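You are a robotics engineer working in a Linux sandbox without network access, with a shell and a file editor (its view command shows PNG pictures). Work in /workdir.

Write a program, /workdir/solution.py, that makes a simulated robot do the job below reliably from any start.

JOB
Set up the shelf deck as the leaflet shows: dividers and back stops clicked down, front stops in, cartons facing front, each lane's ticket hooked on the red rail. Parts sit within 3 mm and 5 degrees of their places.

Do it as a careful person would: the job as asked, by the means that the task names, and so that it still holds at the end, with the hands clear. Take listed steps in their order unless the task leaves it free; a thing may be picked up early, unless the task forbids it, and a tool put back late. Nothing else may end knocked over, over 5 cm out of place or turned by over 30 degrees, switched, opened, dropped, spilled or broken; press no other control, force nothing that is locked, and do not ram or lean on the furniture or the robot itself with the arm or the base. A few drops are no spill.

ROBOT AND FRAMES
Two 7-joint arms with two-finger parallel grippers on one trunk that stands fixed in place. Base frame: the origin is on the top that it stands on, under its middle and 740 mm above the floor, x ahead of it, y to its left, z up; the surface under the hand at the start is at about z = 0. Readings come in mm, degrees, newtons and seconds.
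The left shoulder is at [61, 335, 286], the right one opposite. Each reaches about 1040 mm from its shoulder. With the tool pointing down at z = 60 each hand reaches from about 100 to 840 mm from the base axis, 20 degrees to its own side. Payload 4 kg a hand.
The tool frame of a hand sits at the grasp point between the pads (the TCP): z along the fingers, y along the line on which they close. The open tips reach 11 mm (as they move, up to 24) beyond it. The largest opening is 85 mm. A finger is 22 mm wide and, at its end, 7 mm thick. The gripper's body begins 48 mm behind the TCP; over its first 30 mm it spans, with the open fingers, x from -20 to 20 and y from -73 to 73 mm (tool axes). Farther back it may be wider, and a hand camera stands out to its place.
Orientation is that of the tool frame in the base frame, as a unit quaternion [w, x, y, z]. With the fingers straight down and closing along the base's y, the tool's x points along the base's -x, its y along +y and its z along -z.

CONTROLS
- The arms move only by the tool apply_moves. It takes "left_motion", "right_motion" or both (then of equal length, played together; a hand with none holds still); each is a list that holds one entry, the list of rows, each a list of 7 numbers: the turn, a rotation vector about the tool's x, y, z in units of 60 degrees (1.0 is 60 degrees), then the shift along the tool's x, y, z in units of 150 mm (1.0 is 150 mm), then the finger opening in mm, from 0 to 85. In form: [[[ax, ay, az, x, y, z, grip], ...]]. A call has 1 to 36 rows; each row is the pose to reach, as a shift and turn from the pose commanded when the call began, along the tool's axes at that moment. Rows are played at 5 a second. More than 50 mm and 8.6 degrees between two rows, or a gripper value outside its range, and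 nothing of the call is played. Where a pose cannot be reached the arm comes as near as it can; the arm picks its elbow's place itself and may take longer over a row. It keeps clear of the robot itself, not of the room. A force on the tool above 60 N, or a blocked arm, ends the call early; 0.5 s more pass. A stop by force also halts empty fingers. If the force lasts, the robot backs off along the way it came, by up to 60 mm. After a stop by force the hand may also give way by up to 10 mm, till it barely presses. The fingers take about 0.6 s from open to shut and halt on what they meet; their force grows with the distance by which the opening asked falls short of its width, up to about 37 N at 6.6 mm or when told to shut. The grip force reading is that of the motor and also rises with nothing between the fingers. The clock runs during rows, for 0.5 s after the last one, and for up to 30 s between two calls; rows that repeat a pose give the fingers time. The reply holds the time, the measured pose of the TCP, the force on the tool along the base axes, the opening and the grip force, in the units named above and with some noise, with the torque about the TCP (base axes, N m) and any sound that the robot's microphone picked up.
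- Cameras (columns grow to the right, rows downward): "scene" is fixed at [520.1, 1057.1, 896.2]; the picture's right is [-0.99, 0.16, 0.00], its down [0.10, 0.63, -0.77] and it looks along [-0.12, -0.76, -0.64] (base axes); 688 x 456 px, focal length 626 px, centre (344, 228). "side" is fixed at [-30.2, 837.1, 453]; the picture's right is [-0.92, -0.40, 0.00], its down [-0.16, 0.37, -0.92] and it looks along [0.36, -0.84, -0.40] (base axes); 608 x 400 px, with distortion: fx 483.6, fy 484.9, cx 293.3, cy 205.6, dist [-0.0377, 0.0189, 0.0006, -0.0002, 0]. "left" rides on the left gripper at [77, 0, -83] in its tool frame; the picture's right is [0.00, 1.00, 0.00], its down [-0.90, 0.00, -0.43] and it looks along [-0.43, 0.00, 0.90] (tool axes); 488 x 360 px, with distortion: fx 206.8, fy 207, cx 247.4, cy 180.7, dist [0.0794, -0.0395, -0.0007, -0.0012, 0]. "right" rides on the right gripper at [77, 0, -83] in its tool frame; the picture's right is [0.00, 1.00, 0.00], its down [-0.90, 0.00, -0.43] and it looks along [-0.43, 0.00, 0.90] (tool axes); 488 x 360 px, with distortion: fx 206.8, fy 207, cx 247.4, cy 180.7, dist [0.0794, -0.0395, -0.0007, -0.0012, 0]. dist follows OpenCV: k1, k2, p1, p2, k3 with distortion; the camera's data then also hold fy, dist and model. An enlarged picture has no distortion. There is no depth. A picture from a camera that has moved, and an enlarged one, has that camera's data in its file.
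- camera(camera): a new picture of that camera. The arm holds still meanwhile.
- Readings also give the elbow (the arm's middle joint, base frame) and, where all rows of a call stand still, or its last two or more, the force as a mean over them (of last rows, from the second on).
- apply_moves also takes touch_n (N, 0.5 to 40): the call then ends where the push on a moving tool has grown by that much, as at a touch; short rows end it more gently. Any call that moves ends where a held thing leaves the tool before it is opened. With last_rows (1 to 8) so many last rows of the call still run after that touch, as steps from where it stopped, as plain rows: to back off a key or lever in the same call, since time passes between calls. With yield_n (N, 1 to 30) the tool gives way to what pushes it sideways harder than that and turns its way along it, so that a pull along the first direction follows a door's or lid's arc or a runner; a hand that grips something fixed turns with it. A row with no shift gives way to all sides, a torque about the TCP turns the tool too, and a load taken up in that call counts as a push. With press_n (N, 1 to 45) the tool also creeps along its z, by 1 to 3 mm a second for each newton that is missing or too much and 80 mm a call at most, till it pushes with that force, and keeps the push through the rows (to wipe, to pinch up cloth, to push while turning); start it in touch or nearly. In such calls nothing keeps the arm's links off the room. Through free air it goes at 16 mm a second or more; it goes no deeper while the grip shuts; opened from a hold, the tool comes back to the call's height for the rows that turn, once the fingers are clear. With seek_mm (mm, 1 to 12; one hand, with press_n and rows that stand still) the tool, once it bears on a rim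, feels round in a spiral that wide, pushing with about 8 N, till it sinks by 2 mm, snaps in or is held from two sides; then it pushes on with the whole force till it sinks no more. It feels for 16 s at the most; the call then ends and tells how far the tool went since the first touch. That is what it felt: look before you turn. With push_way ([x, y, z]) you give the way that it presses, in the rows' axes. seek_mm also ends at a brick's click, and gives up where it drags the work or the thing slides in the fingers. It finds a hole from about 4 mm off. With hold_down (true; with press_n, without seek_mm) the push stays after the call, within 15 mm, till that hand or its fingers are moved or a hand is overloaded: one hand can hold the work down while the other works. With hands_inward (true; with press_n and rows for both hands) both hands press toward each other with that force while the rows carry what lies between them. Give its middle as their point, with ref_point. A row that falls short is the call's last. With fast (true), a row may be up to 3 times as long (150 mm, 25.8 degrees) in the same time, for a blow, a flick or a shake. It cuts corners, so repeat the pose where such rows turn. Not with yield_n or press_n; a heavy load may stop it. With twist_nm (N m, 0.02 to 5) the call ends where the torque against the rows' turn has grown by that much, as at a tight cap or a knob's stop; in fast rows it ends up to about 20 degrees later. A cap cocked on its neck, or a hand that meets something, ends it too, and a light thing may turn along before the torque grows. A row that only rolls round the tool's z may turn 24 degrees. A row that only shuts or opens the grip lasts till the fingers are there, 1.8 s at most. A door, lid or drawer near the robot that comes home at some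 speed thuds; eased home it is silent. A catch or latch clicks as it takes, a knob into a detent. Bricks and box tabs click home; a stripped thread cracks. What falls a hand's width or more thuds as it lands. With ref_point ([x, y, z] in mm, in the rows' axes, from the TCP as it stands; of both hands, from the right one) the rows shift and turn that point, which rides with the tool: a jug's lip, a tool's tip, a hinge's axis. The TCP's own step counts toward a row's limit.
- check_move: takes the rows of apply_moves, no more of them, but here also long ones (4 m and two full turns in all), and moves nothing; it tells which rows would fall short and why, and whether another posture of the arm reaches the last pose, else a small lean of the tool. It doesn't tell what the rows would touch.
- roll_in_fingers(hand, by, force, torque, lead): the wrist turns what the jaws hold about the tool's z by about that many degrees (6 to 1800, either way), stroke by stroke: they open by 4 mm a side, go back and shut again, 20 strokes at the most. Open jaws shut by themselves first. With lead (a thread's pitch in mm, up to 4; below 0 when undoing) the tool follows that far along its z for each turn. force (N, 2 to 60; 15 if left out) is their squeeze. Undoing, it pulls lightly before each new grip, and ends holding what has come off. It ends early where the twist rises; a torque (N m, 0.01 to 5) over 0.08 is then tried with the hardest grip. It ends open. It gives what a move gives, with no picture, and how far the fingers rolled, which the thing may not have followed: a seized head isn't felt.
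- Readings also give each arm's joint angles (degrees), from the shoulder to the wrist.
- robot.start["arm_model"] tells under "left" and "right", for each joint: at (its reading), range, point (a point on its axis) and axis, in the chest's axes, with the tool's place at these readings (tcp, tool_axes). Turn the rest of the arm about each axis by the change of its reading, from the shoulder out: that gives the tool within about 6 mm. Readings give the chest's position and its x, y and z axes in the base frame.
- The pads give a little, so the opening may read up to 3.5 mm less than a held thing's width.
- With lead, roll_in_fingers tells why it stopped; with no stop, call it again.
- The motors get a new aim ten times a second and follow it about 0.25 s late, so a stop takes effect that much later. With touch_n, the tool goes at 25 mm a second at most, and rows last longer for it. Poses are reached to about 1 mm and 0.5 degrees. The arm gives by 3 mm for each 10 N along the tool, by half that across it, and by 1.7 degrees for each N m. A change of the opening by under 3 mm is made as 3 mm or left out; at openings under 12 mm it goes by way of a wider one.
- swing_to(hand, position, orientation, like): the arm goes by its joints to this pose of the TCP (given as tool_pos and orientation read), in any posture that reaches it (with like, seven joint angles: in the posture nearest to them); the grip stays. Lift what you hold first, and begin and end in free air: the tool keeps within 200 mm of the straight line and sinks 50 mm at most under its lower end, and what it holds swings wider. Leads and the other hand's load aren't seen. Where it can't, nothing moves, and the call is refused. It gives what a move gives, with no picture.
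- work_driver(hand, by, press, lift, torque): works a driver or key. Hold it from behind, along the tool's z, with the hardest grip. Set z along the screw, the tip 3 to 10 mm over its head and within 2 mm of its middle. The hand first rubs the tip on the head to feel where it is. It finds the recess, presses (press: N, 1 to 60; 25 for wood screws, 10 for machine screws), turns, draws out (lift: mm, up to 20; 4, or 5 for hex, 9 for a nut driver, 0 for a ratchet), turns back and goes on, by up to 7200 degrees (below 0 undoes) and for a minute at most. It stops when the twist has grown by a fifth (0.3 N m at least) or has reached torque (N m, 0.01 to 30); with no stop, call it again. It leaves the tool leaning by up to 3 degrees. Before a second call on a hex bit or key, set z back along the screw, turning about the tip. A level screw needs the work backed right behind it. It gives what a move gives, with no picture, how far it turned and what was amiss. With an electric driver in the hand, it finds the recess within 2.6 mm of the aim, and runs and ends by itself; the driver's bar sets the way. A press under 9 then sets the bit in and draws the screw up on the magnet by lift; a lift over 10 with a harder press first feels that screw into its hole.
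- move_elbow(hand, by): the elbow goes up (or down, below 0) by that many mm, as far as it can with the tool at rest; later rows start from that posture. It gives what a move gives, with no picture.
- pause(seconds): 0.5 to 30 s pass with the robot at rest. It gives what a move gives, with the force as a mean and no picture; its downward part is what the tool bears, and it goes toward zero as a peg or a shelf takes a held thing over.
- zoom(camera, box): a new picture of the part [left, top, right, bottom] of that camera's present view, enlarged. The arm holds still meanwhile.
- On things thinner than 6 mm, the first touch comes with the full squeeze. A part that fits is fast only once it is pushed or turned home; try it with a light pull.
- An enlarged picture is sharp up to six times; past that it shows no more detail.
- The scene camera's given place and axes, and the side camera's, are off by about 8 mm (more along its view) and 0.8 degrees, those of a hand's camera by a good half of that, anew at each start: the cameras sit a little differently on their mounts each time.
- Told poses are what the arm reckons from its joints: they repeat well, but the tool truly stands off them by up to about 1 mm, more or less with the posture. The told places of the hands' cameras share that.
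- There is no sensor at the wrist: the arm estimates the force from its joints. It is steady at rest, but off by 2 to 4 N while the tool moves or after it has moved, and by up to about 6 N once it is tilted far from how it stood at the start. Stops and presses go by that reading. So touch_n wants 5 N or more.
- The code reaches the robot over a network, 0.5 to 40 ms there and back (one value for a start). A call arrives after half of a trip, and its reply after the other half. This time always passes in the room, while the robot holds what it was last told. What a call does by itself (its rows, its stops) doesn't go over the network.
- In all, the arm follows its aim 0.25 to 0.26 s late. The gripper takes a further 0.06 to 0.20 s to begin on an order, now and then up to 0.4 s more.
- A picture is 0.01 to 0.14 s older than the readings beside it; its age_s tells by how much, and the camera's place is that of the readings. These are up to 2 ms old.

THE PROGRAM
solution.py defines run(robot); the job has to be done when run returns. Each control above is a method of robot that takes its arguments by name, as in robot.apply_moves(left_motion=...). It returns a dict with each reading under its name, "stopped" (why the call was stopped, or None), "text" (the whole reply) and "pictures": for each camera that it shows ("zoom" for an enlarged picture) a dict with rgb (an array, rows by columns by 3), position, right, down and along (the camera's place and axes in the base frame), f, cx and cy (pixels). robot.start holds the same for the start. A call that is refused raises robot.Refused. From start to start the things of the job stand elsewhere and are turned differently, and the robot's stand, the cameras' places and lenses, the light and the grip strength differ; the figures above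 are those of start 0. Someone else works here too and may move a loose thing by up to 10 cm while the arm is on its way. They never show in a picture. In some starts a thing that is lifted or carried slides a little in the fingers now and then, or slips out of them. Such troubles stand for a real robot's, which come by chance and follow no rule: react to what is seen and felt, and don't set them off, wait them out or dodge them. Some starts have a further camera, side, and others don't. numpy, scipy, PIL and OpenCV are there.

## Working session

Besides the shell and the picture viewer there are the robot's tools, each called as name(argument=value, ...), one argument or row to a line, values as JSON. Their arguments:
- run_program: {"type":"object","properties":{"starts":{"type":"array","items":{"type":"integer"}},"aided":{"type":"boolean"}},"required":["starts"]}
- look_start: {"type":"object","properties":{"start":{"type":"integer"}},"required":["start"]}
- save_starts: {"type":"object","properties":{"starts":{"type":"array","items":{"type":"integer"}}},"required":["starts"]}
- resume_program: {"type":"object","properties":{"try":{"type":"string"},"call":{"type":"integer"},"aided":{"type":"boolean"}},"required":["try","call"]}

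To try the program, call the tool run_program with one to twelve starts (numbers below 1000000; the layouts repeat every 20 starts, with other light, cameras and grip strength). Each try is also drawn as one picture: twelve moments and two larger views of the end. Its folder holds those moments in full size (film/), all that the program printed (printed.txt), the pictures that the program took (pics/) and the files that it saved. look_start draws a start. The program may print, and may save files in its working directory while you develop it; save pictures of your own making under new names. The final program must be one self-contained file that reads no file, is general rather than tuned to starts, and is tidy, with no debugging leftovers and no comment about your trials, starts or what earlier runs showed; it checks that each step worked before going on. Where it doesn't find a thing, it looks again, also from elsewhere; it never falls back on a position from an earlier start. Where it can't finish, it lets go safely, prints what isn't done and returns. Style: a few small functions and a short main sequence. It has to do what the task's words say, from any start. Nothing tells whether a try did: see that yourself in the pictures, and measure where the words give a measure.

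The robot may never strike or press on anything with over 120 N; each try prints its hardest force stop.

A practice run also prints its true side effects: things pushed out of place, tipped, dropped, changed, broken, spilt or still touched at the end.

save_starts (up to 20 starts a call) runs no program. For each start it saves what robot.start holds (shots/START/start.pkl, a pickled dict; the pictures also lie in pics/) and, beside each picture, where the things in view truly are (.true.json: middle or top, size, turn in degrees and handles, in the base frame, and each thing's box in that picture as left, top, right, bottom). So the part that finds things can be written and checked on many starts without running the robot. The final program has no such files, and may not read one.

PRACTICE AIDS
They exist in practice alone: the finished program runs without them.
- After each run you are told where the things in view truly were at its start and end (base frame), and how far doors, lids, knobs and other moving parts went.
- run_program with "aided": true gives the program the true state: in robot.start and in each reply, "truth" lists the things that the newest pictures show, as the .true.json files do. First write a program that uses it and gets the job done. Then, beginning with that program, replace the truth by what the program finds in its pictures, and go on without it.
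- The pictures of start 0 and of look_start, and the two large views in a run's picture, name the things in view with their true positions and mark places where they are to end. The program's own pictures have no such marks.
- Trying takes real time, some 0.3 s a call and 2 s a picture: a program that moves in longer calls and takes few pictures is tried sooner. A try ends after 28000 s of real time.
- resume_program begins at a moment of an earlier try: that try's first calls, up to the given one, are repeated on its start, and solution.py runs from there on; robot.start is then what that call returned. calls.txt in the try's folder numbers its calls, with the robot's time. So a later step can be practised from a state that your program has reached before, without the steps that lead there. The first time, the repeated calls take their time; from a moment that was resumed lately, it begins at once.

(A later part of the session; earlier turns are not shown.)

View /workdir/view/scenes0.png

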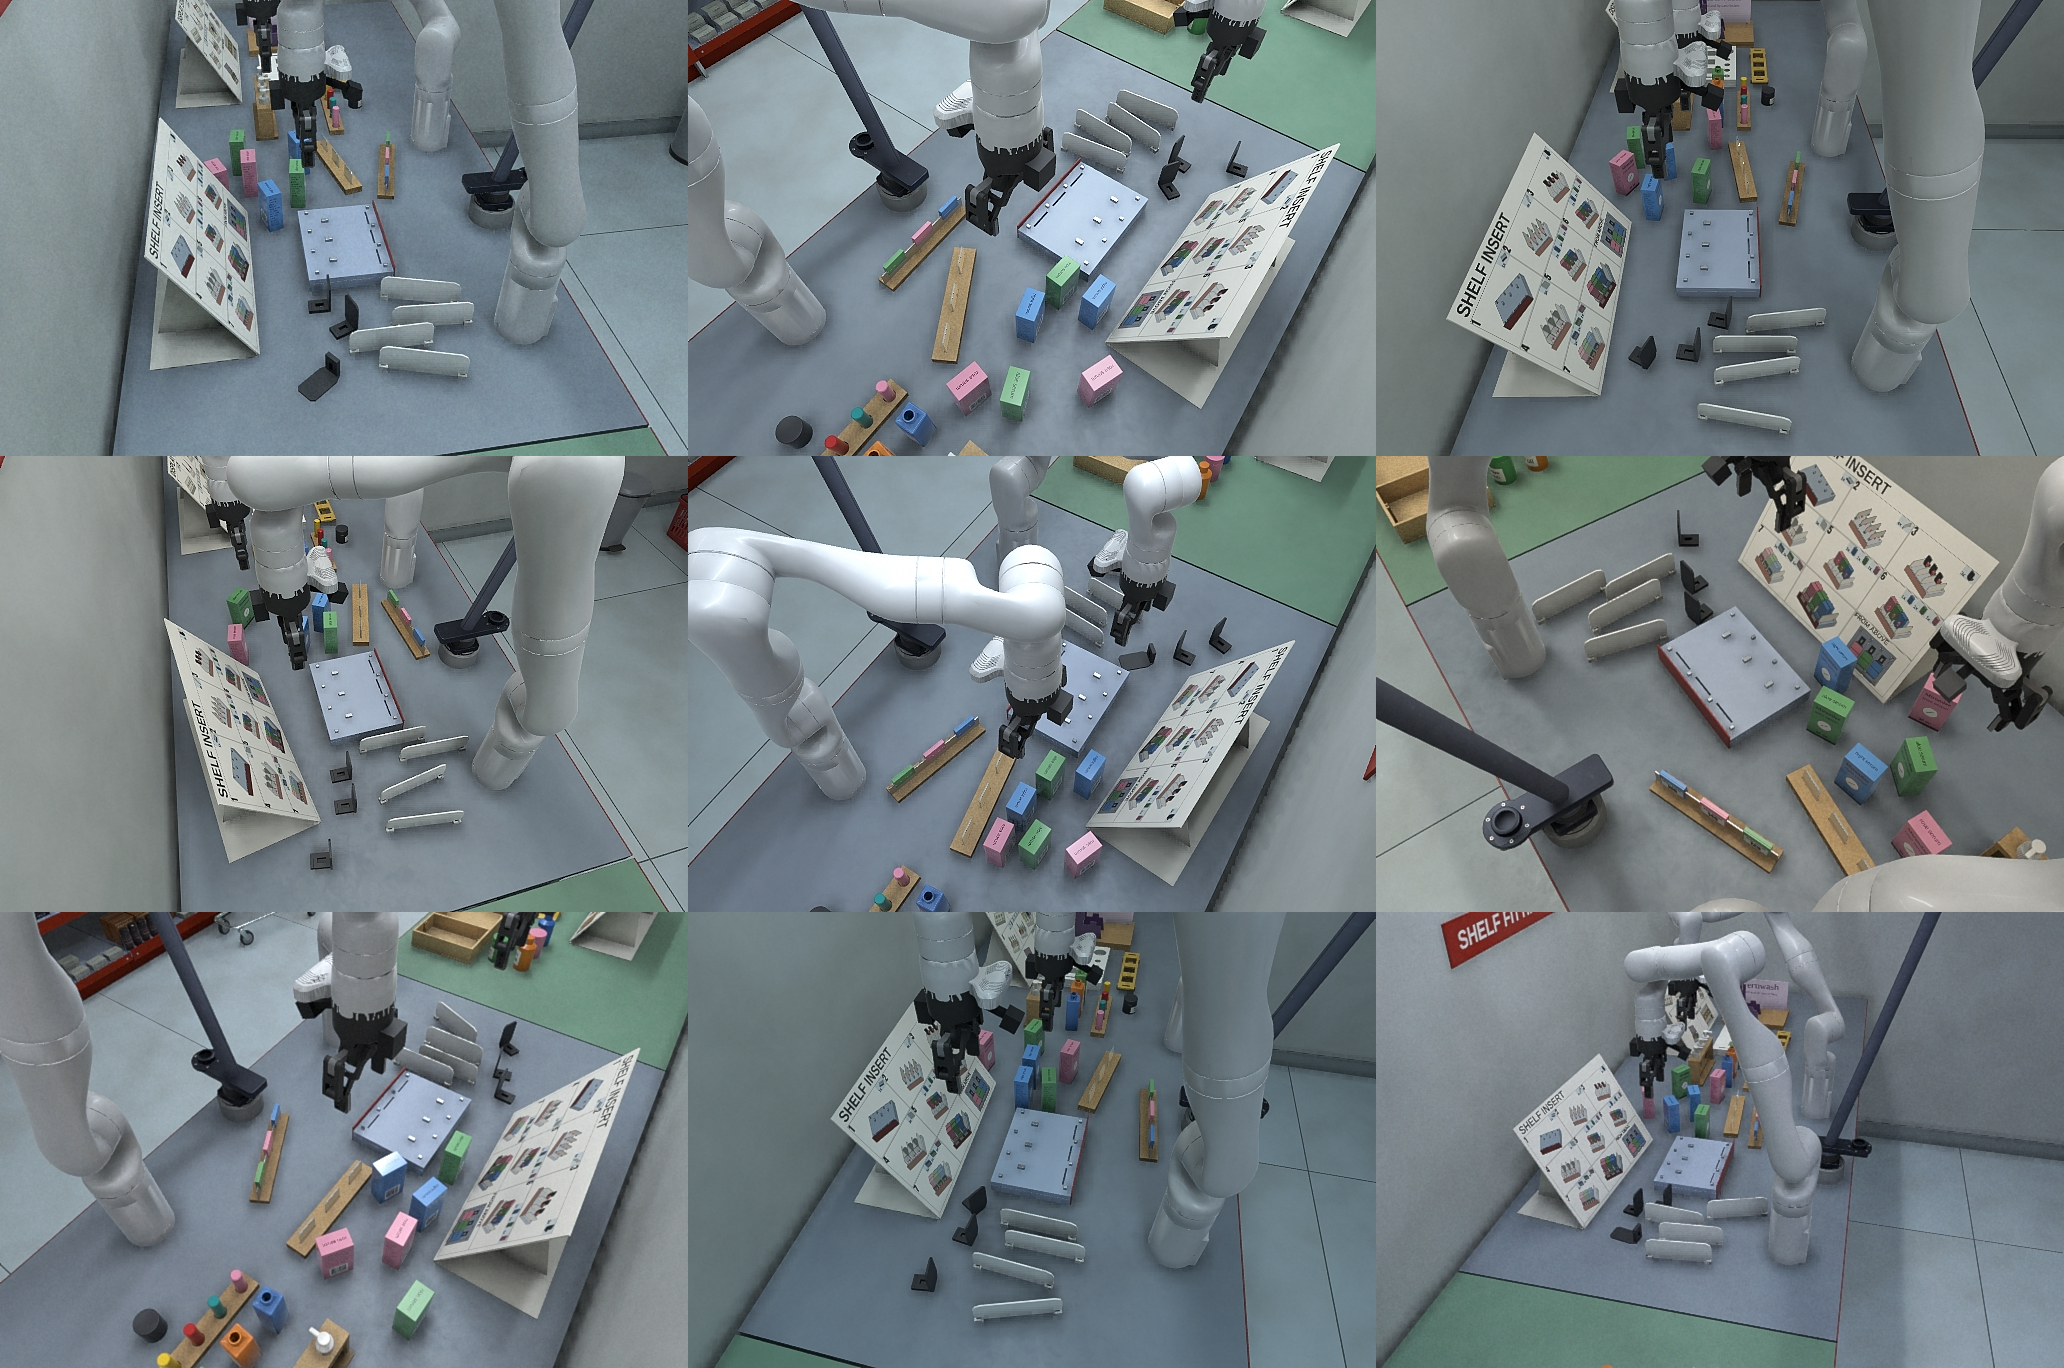

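View /workdir/view/scenes1.png

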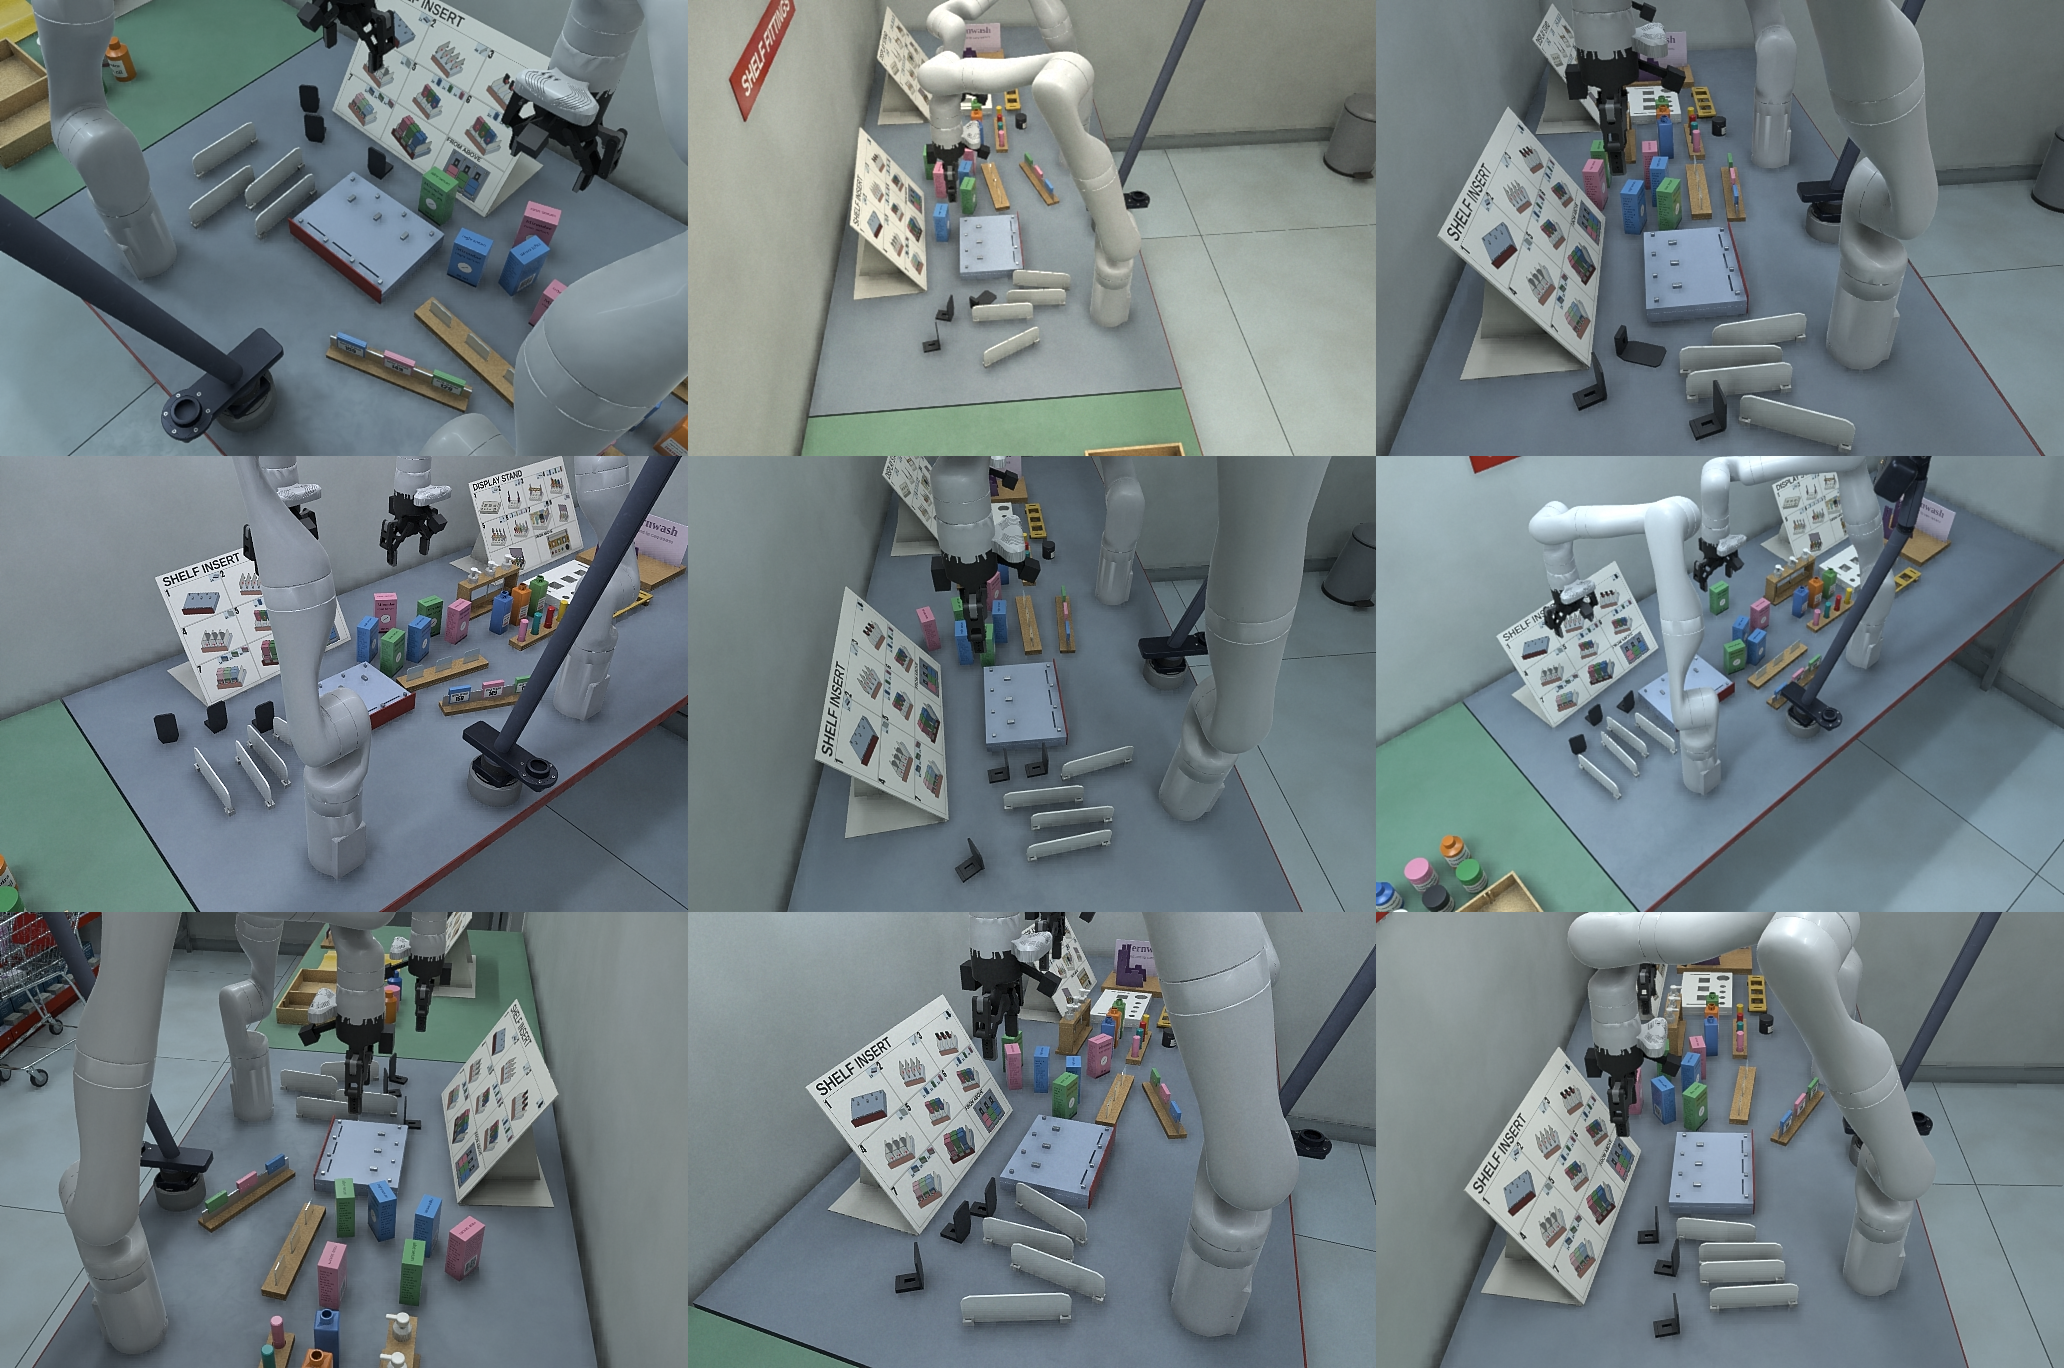

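```bash
cd /workdir; python3 -c "
import json,glob,pickle
for s in range(20):
    T={}
    for f in glob.glob(f'shots/{s}/pics/*.true.json'):
        for t in json.load(open(f))['things']:
            T[(t['name'],tuple(t['centre']))]=t
    st=pickle.load(open(f'shots/{s}/start.pkl','rb'))
    print('==',s,list(st['pictures']),st['left_tool_pos'],st['right_tool_pos'],st['pictures']['scene']['position'], st['pictures']['left']['f'])
    names=sorted(set(k[0] for k in T))
    for n in names:
        L=[t for k,t in T.items() if k[0]==n]
        print('  ',n,set(tuple(t['size']) for t in L),set(tuple(t['foot_top_z']) for t in L),' '.join('(%d,%d,%d)'%(t['centre'][0],t['centre'][1],t['yaw']) for t in L))
"
```

```text
== 0 ['scene', 'right', 'left', 'side'] [435.3, 147.7, 319.5] [479.3, -256.1, 300.7] [ 520.1 1057.1  896.2] 206.8
   front stop {(44.0, 3.0, 46.0)} {(5.0, 51.0)} (304,-169,-76) (323,-244,-76) (343,-320,-76)
   lane divider {(14.0, 154.0, 58.0)} {(0.0, 58.0)} (229,238,-106) (223,304,-94) (310,345,-90) (267,406,-107)
   price ticket {(48.0, 9.0, 38.0)} {(20.0, 58.0)} (199,-210,-103) (181,-286,-103) (217,-134,-103)
   serum carton {(56.0, 34.0, 100.0)} {(0.0, 100.0)} (538,-181,-91) (613,-150,-68) (431,-123,-97) (561,-275,-96) (415,-251,-73) (498,-48,-72)
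== 1 ['scene', 'right', 'left', 'side'] [447.0, 401.8, 265.3] [369.6, -70.0, 343.8] [ 628.1 -370.3  884.3] 206.8
   front stop {(44.0, 3.0, 46.0)} {(5.0, 51.0)} (225,-63,-58) (266,-129,-58) (307,-195,-58)
   lane divider {(14.0, 154.0, 58.0)} {(0.0, 58.0)} (274,327,-81) (258,391,-93) (304,448,-99) (300,517,-84)
   price ticket {(48.0, 9.0, 38.0)} {(20.0, 58.0)} (131,-68,-89) (133,-146,-89) (129,10,-89)
   serum carton {(56.0, 34.0, 100.0)} {(0.0, 100.0)} (406,-242,-102) (566,-106,-111) (413,6,-93) (470,-204,-68) (406,-80,-73) (485,11,-91)
== 2 ['scene', 'right', 'left', 'side'] [437.8, 141.1, 342.7] [427.9, -168.7, 262.1] [331.5 717.5 787.2] 206.8
   front stop {(44.0, 3.0, 46.0)} {(5.0, 51.0)} (292,-139,-82) (302,-217,-82) (313,-294,-82)
   lane divider {(14.0, 154.0, 58.0)} {(0.0, 58.0)} (222,250,-82) (284,302,-89) (281,352,-80) (306,435,-99)
   price ticket {(48.0, 9.0, 38.0)} {(20.0, 58.0)} (175,-136,-101) (159,-213,-101) (190,-60,-101)
   serum carton {(56.0, 34.0, 100.0)} {(0.0, 100.0)} (380,-343,-80) (598,-152,-119) (403,-123,-103) (586,-257,-82) (501,-212,-66) (516,-64,-95)
== 3 ['scene', 'right', 'left', 'side'] [438.7, 137.6, 318.3] [494.5, -227.5, 254.5] [477.3 646.1 875.7] 206.8
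   front stop {(44.0, 3.0, 46.0)} {(5.0, 51.0)} (229,-129,-105) (208,-205,-105) (188,-280,-105)
   lane divider {(14.0, 154.0, 58.0)} {(0.0, 58.0)} (254,213,-91) (173,258,-93) (246,323,-81) (252,403,-98)
   price ticket {(48.0, 9.0, 38.0)} {(20.0, 58.0)} (105,-125,-84) (113,-202,-84) (96,-47,-84)
   serum carton {(56.0, 34.0, 100.0)} {(0.0, 100.0)} (362,-313,-59) (552,-134,-99) (315,-116,-102) (531,-266,-129) (320,-196,-120) (394,-123,-116)
== 4 ['scene', 'right', 'left', 'side'] [441.6, 127.6, 275.1] [423.8, -179.1, 348.0] [ 662.9 -550.3 1188.7] 206.8
   front stop {(44.0, 3.0, 46.0)} {(5.0, 51.0)} (318,-139,-80) (331,-216,-80) (345,-293,-80)
   lane divider {(14.0, 154.0, 58.0)} {(0.0, 58.0)} (271,239,-96) (250,293,-96) (316,348,-96) (291,442,-75)
   price ticket {(48.0, 9.0, 38.0)} {(20.0, 58.0)} (197,-196,-104) (178,-271,-104) (216,-120,-104)
   serum carton {(56.0, 34.0, 100.0)} {(0.0, 100.0)} (413,-283,-83) (552,-224,-112) (422,-121,-90) (470,-253,-92) (410,-205,-86) (486,-80,-93)
== 5 ['scene', 'right', 'left', 'side'] [441.3, 129.1, 314.4] [480.2, -254.7, 270.2] [   1.8 -388.3  919.2] 206.8
   front stop {(44.0, 3.0, 46.0)} {(5.0, 51.0)} (330,-177,-97) (320,-255,-97) (311,-332,-97)
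   lane divider {(14.0, 154.0, 58.0)} {(0.0, 58.0)} (233,235,-104) (272,306,-89) (330,347,-90) (196,386,-89)
   price ticket {(48.0, 9.0, 38.0)} {(20.0, 58.0)} (178,-130,-70) (205,-203,-70) (151,-57,-70)
   serum carton {(56.0, 34.0, 100.0)} {(0.0, 100.0)} (396,-342,-95) (586,-186,-66) (424,-105,-67) (472,-249,-118) (396,-211,-81) (493,-37,-94)
== 6 ['scene', 'right', 'left', 'side'] [416.0, 350.2, 351.4] [368.9, -73.9, 339.2] [ 622.4 -468.7  807.1] 206.8
   front stop {(44.0, 3.0, 46.0)} {(5.0, 51.0)} (332,-26,-91) (330,-104,-91) (329,-182,-91)
   lane divider {(14.0, 154.0, 58.0)} {(0.0, 58.0)} (295,325,-89) (339,363,-90) (322,432,-91) (289,512,-113)
   price ticket {(48.0, 9.0, 38.0)} {(20.0, 58.0)} (148,-75,-61) (186,-143,-61) (111,-6,-61)
   serum carton {(56.0, 34.0, 100.0)} {(0.0, 100.0)} (404,-199,-125) (483,-116,-87) (483,101,-87) (561,-208,-93) (398,-12,-114) (488,-25,-104)
== 7 ['scene', 'right', 'left', 'side'] [453.5, 298.7, 352.7] [375.9, -15.9, 255.9] [218.4 828.8 828. ] 206.8
   front stop {(44.0, 3.0, 46.0)} {(5.0, 51.0)} (273,-34,-100) (259,-111,-100) (245,-188,-100)
   lane divider {(14.0, 154.0, 58.0)} {(0.0, 58.0)} (320,356,-91) (298,399,-90) (345,459,-93) (317,527,-72)
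   price ticket {(48.0, 9.0, 38.0)} {(20.0, 58.0)} (127,12,-86) (133,-65,-86) (121,90,-86)
   serum carton {(56.0, 34.0, 100.0)} {(0.0, 100.0)} (345,-116,-101) (572,-105,-100) (376,1,-76) (453,-183,-105) (434,10,-90) (435,-74,-90)
== 8 ['scene', 'right', 'left', 'side'] [446.5, 111.2, 281.8] [467.1, -278.4, 291.9] [ -22.6 1444.2 1049.5] 206.8
   front stop {(44.0, 3.0, 46.0)} {(5.0, 51.0)} (298,-153,-85) (305,-231,-85) (313,-309,-85)
   lane divider {(14.0, 154.0, 58.0)} {(0.0, 58.0)} (202,235,-71) (347,305,-94) (291,355,-84) (303,417,-83)
   price ticket {(48.0, 9.0, 38.0)} {(20.0, 58.0)} (226,-189,-84) (234,-266,-84) (217,-111,-84)
   serum carton {(56.0, 34.0, 100.0)} {(0.0, 100.0)} (385,-332,-98) (576,-191,-72) (377,-98,-90) (510,-333,-121) (432,-207,-66) (482,-127,-55)
== 9 ['scene', 'right', 'left', 'side'] [426.8, 171.1, 321.5] [424.6, -176.7, 322.7] [-124.8 -346.1  881. ] 206.8
   front stop {(44.0, 3.0, 46.0)} {(5.0, 51.0)} (308,-136,-95) (301,-214,-95) (294,-291,-95)
   lane divider {(14.0, 154.0, 58.0)} {(0.0, 58.0)} (295,220,-88) (328,287,-87) (230,325,-90) (312,418,-93)
   price ticket {(48.0, 9.0, 38.0)} {(20.0, 58.0)} (194,-143,-70) (220,-216,-70) (167,-70,-70)
   serum carton {(56.0, 34.0, 100.0)} {(0.0, 100.0)} (426,-272,-90) (544,-159,-70) (488,15,-92) (483,-316,-102) (464,-185,166) (416,-110,-76)
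== 10 ['scene', 'right', 'left', 'side'] [438.1, 140.9, 298.7] [433.0, -155.6, 266.5] [ 356.2 1364.  1269.1] 206.8
   front stop {(44.0, 3.0, 46.0)} {(5.0, 51.0)} (316,-137,-80) (329,-214,-80) (342,-291,-80)
   lane divider {(14.0, 154.0, 58.0)} {(0.0, 58.0)} (223,222,-101) (244,284,-93) (333,326,-90) (317,434,-64)
   price ticket {(48.0, 9.0, 38.0)} {(20.0, 58.0)} (187,-224,-71) (212,-298,-71) (162,-150,-71)
   serum carton {(56.0, 34.0, 100.0)} {(0.0, 100.0)} (405,-314,-96) (495,-206,-100) (411,-121,-106) (531,-302,-93) (417,-207,-102) (489,-5,-99)
== 11 ['scene', 'right', 'left', 'side'] [408.1, 211.7, 314.2] [431.1, -159.1, 314.8] [370.5 908.  651. ] 206.8
   front stop {(44.0, 3.0, 46.0)} {(5.0, 51.0)} (263,-110,-91) (261,-188,-91) (260,-266,-91)
   lane divider {(14.0, 154.0, 58.0)} {(0.0, 58.0)} (212,304,-86) (266,354,-96) (260,395,-90) (197,472,-115)
   price ticket {(48.0, 9.0, 38.0)} {(20.0, 58.0)} (182,-170,-94) (176,-248,-94) (188,-92,-94)
   serum carton {(56.0, 34.0, 100.0)} {(0.0, 100.0)} (366,-246,-91) (491,-166,-100) (333,-61,-112) (483,-265,-94) (348,-162,-100) (407,-63,-107)
== 12 ['scene', 'right', 'left', 'side'] [425.1, 173.6, 348.3] [434.3, -153.0, 273.7] [-487.8  719.3  859.7] 206.8
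   front stop {(44.0, 3.0, 46.0)} {(5.0, 51.0)} (334,-102,-101) (319,-178,-101) (304,-255,-101)
   lane divider {(14.0, 154.0, 58.0)} {(0.0, 58.0)} (304,234,-78) (314,307,-92) (287,355,-96) (318,424,-93)
   price ticket {(48.0, 9.0, 38.0)} {(20.0, 58.0)} (181,-189,-113) (150,-261,-113) (212,-118,-113)
   serum carton {(56.0, 34.0, 100.0)} {(0.0, 100.0)} (417,-321,-79) (561,-202,-123) (410,-97,-71) (475,-277,-94) (416,-186,-70) (489,-87,-62)
== 13 ['scene', 'right', 'left', 'side'] [424.5, 176.5, 347.5] [431.4, -159.1, 329.1] [385.  711.3 790.3] 206.8
   front stop {(44.0, 3.0, 46.0)} {(5.0, 51.0)} (313,-142,-88) (316,-220,-88) (319,-298,-88)
   lane divider {(14.0, 154.0, 58.0)} {(0.0, 58.0)} (215,247,-79) (333,313,-89) (285,359,-89) (298,409,-84)
   price ticket {(48.0, 9.0, 38.0)} {(20.0, 58.0)} (215,-216,-94) (208,-293,-94) (221,-138,-94)
   serum carton {(56.0, 34.0, 100.0)} {(0.0, 100.0)} (411,-324,-120) (577,-177,-71) (428,-96,-95) (494,-211,-80) (391,-186,-94) (485,-115,-89)
== 14 ['scene', 'right', 'left', 'side'] [495.0, 375.3, 277.1] [375.9, -14.7, 284.3] [-657.9  906.3 1389.3] 206.8
   front stop {(44.0, 3.0, 46.0)} {(5.0, 51.0)} (201,-33,-87) (204,-111,-87) (208,-188,-87)
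   lane divider {(14.0, 154.0, 58.0)} {(0.0, 58.0)} (241,336,-84) (283,401,-83) (252,450,-89) (229,532,-84)
   price ticket {(48.0, 9.0, 38.0)} {(20.0, 58.0)} (113,-95,-86) (118,-173,-86) (107,-18,-86)
   serum carton {(56.0, 34.0, 100.0)} {(0.0, 100.0)} (369,-193,-88) (493,2,-93) (290,-6,-106) (521,-156,-90) (274,-84,-76) (350,-90,-67)
== 15 ['scene', 'right', 'left', 'side'] [452.3, 369.3, 263.2] [374.8, -33.2, 305.4] [ 511.3 -913.9  844.2] 206.8
   front stop {(44.0, 3.0, 46.0)} {(5.0, 51.0)} (279,-37,-96) (271,-115,-96) (262,-193,-96)
   lane divider {(14.0, 154.0, 58.0)} {(0.0, 58.0)} (242,322,-95) (330,373,-93) (171,440,-97) (265,518,-76)
   price ticket {(48.0, 9.0, 38.0)} {(20.0, 58.0)} (141,13,-121) (100,-54,-121) (181,80,-121)
   serum carton {(56.0, 34.0, 100.0)} {(0.0, 100.0)} (358,-206,-96) (574,-107,-127) (349,-36,-76) (489,-177,-91) (419,-34,-60) (505,-61,-103)
== 16 ['scene', 'right', 'left', 'side'] [435.1, 149.7, 291.7] [481.3, -252.9, 305.7] [130.5 837.1 628.7] 206.8
   front stop {(44.0, 3.0, 46.0)} {(5.0, 51.0)} (299,-119,-91) (298,-197,-91) (298,-275,-91)
   lane divider {(14.0, 154.0, 58.0)} {(0.0, 58.0)} (325,237,-112) (339,310,-90) (276,356,-97) (309,436,-69)
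   price ticket {(48.0, 9.0, 38.0)} {(20.0, 58.0)} (188,-197,-66) (220,-268,-66) (157,-125,-66)
   serum carton {(56.0, 34.0, 100.0)} {(0.0, 100.0)} (372,-328,-120) (563,-206,-61) (396,-99,-104) (596,-285,-94) (489,-213,-77) (402,-185,-74)
== 17 ['scene', 'right', 'left', 'side'] [494.3, 226.0, 289.7] [504.2, -203.4, 280.5] [ 322.1 1074.8  935.1] 206.8
   front stop {(44.0, 3.0, 46.0)} {(5.0, 51.0)} (295,-151,-96) (287,-229,-96) (278,-306,-96)
   lane divider {(14.0, 154.0, 58.0)} {(0.0, 58.0)} (343,253,-96) (296,307,-89) (293,349,-86) (273,402,-85)
   price ticket {(48.0, 9.0, 38.0)} {(20.0, 58.0)} (153,-145,-119) (116,-214,-119) (190,-77,-119)
   serum carton {(56.0, 34.0, 100.0)} {(0.0, 100.0)} (406,-329,-78) (554,-177,-91) (401,-116,-119) (495,-313,-84) (419,-247,-104) (479,-140,-56)
== 18 ['scene', 'right', 'left', 'side'] [401.9, 224.3, 333.6] [438.0, -139.4, 296.3] [-141.9 -323.3  870.8] 206.8
   front stop {(44.0, 3.0, 46.0)} {(5.0, 51.0)} (290,-120,-109) (264,-194,-109) (239,-268,-109)
   lane divider {(14.0, 154.0, 58.0)} {(0.0, 58.0)} (203,273,-86) (268,345,-95) (221,391,-83) (245,455,-109)
   price ticket {(48.0, 9.0, 38.0)} {(20.0, 58.0)} (116,-54,-84) (124,-131,-84) (107,24,-84)
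   serum carton {(56.0, 34.0, 100.0)} {(0.0, 100.0)} (379,-290,-99) (531,-88,-127) (371,-62,-79) (429,-211,-116) (365,-161,-86) (539,3,-92)
== 19 ['scene', 'right', 'left', 'side'] [428.9, 164.6, 258.6] [425.4, -173.6, 329.7] [ 585.2 -396.8  934.6] 206.8
   front stop {(44.0, 3.0, 46.0)} {(5.0, 51.0)} (295,-105,-88) (298,-183,-88) (301,-261,-88)
   lane divider {(14.0, 154.0, 58.0)} {(0.0, 58.0)} (305,218,-93) (245,291,-88) (282,357,-86) (334,421,-67)
   price ticket {(48.0, 9.0, 38.0)} {(20.0, 58.0)} (225,-230,-92) (222,-308,-92) (228,-152,-92)
   serum carton {(56.0, 34.0, 100.0)} {(0.0, 100.0)} (433,-292,-90) (490,-195,-117) (498,-26,-99) (559,-277,-101) (412,-194,-71) (482,-114,-98)
```

look_start(
  start=16,
)

```text
clock: 0.0
left_tool_pos: [435.1, 149.7, 291.7]
left_orientation: [0.0, -0.001, 1.0, 0.0]
left_ft_force: [0.0, 0.0, 0.0]
left_torque: [0.0, 0.0, 0.0]
left_finger_gap: 85.1
left_gripper_force: 0.0
left_joint angles: [-5.2, 21.1, -43.4, 89.6, 14.8, 75.2, 139.8]
left_elbow: [206.0, 351.1, 680.1]
right_tool_pos: [481.3, -252.9, 305.7]
right_orientation: [0.0, 0.0, 1.0, 0.001]
right_ft_force: [0.0, 0.0, 0.0]
right_torque: [0.0, 0.0, 0.0]
right_finger_gap: 85.1
right_gripper_force: 0.1
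right_joint angles: [-32.5, 33.4, -72.7, 85.0, 31.8, 84.8, 139.8]
right_elbow: [246.1, -459.8, 639.8]
chest position: [-0.0, 0.0, 285.7]
chest axes: [[1.0, 0.0004, 0.0], [-0.0004, 1.0, 0.0], [0.0, 0.0, 1.0]]
pictures: runs/002_start16/pics/000_scene.png, runs/002_start16/pics/000_right.png, runs/002_start16/pics/000_left.png, runs/002_start16/pics/000_side.png
```

```bash
cd /workdir; python3 -c "
from PIL import Image
for g in range(2):
  W=Image.new('RGB',(488*4,360*5))
  for i in range(10):
    s=g*10+i
    W.paste(Image.open(f'shots/{s}/pics/000_right.png'),((i%2)*976,(i//2)*360))
    W.paste(Image.open(f'shots/{s}/pics/000_left.png'),((i%2)*976+488,(i//2)*360))
  W.save(f'view/hands{g}.png')
"
```

```text
(no output)
```

View /workdir/view/hands0.png

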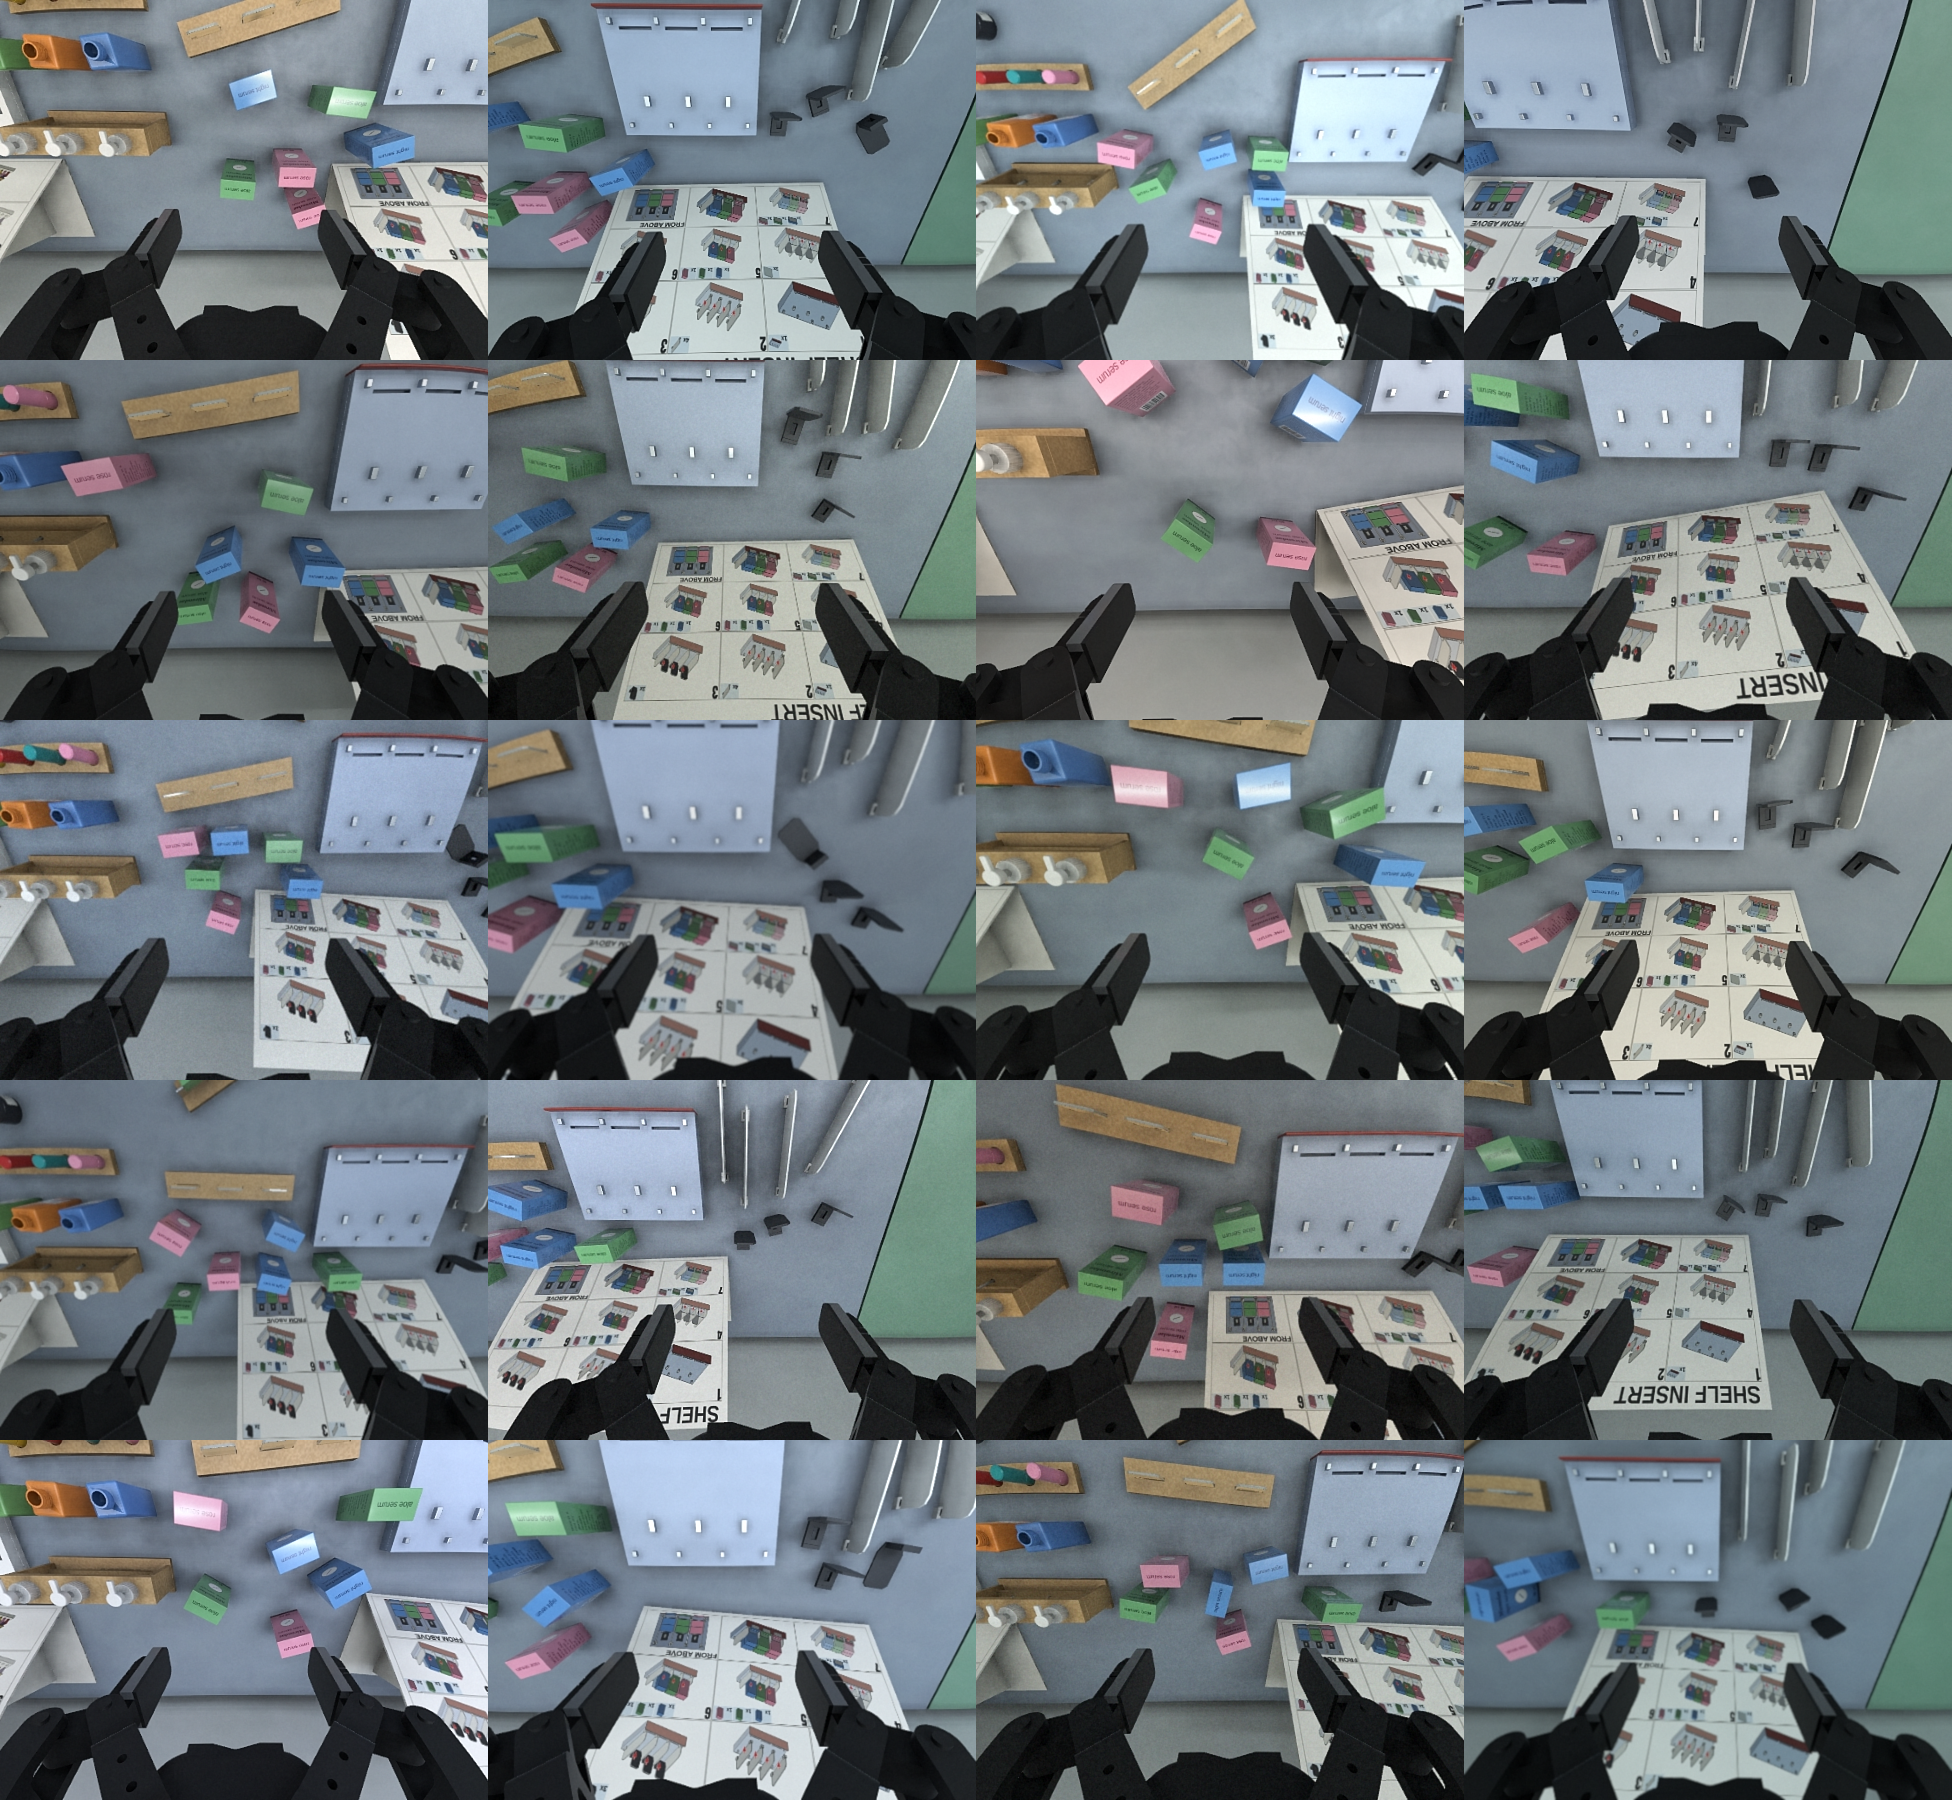

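View /workdir/runs/002_start16/pics/000_scene.png

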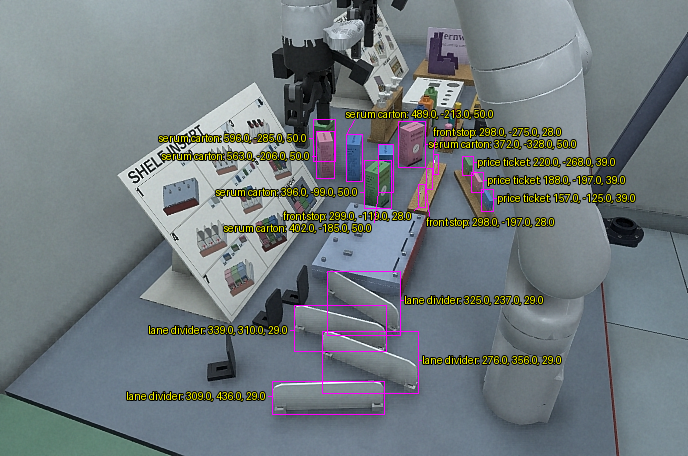

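```bash
mkdir -p /workdir/dev && cd /workdir && cat > dev/lib0.py <<'EOF'
import numpy as np, cv2, pickle
from scipy.spatial.transform import Rotation as Rot

DOWN = np.diag([-1.0, 1.0, -1.0])
def rz(a): return Rot.from_euler('z', a, degrees=True).as_matrix()
def ry(a): return Rot.from_euler('y', a, degrees=True).as_matrix()
def rx(a): return Rot.from_euler('x', a, degrees=True).as_matrix()
def quat_mat(q): return Rot.from_quat([q[1], q[2], q[3], q[0]]).as_matrix()

class Arm:
    def __init__(s, robot, name):
        s.robot, s.name = robot, name
        s.r = robot.start
        s.p, s.R = s.meas()
        s.grip = min(85.0, s.r[name + '_finger_gap'])
    def meas(s):
        return np.array(s.r[s.name + '_tool_pos'], float), quat_mat(s.r[s.name + '_orientation'])
    def go(s, p=None, R=None, grip=None, step=40, hold=0, **kw):
        p = s.p if p is None else np.array(p, float)
        R = s.R if R is None else R
        if grip is not None: s.grip = grip
        d = s.R.T @ (p - s.p); w = np.degrees(Rot.from_matrix(s.R.T @ R).as_rotvec())
        n = int(max(1, np.ceil(np.linalg.norm(d) / step), np.ceil(np.linalg.norm(w) / 8)))
        rows = [[*(w * k / n / 60), *(d * k / n / 150), s.grip] for k in range(1, n + 1)]
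        rows += [rows[-1]] * hold
        s.r = s.robot.apply_moves(**{s.name + '_motion': [[[float(v) for v in r] for r in rows]]}, **kw)
        if s.r['stopped']:
            s.p, s.R = s.meas()
        else:
            s.p, s.R = p, R
        return s.r

def project(pic, P):
    P = np.atleast_2d(np.array(P, float)) - pic['position']
    x, y, z = P @ pic['right'], P @ pic['down'], P @ pic['along']
    x, y = x / z, y / z
    if 'dist' in pic:
        k1, k2, p1, p2, k3 = pic['dist']; r2 = x * x + y * y
        k = 1 + k1 * r2 + k2 * r2 ** 2 + k3 * r2 ** 3
        x, y = x * k + 2 * p1 * x * y + p2 * (r2 + 2 * x * x), y * k + p1 * (r2 + 2 * y * y) + 2 * p2 * x * y
    return np.c_[pic['f'] * x + pic['cx'], pic.get('fy', pic['f']) * y + pic['cy']]

def zoom_at(robot, cam, pic, P, half):
    u, v = project(pic, P)[0]
    h, w = pic['rgb'].shape[:2]
    hv = half * h / w
    u = np.clip(u, half, w - half); v = np.clip(v, hv, h - hv)
    return robot.zoom(camera=cam, box=[int(u - half), int(v - hv), int(u + half), int(v + hv)])
EOF
cat > dev/ex1.py <<'EOF'
def run(robot):
    L, R = Arm(robot, 'left'), Arm(robot, 'right')
    r = L.go([440, 100, 330], ry(-15) @ DOWN)
    print(r['text']); print(r.keys(), r.get('pictures', {}).keys())
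    r = robot.camera(camera='left')
    print(r['text'])
    pic = r['pictures']['left']
    for box in ([120, 60, 380, 252], [130, 70, 260, 166], [240, 70, 370, 166], [130, 140, 260, 236], [240, 140, 370, 236]):
        z = robot.zoom(camera='left', box=box)
        print(z['text'])
        print({k: (v.shape if k == 'rgb' else v) for k, v in z['pictures']['zoom'].items()})
    for box in ([0, 80, 220, 290], [200, 180, 340, 290], [160, 230, 350, 400], [80, 220, 230, 350], [310, 140, 400, 220], [190, 120, 330, 220]):
        robot.zoom(camera='side', box=box)
EOF
cat dev/lib0.py dev/ex1.py > solution.py
```

```text
(no output)
```

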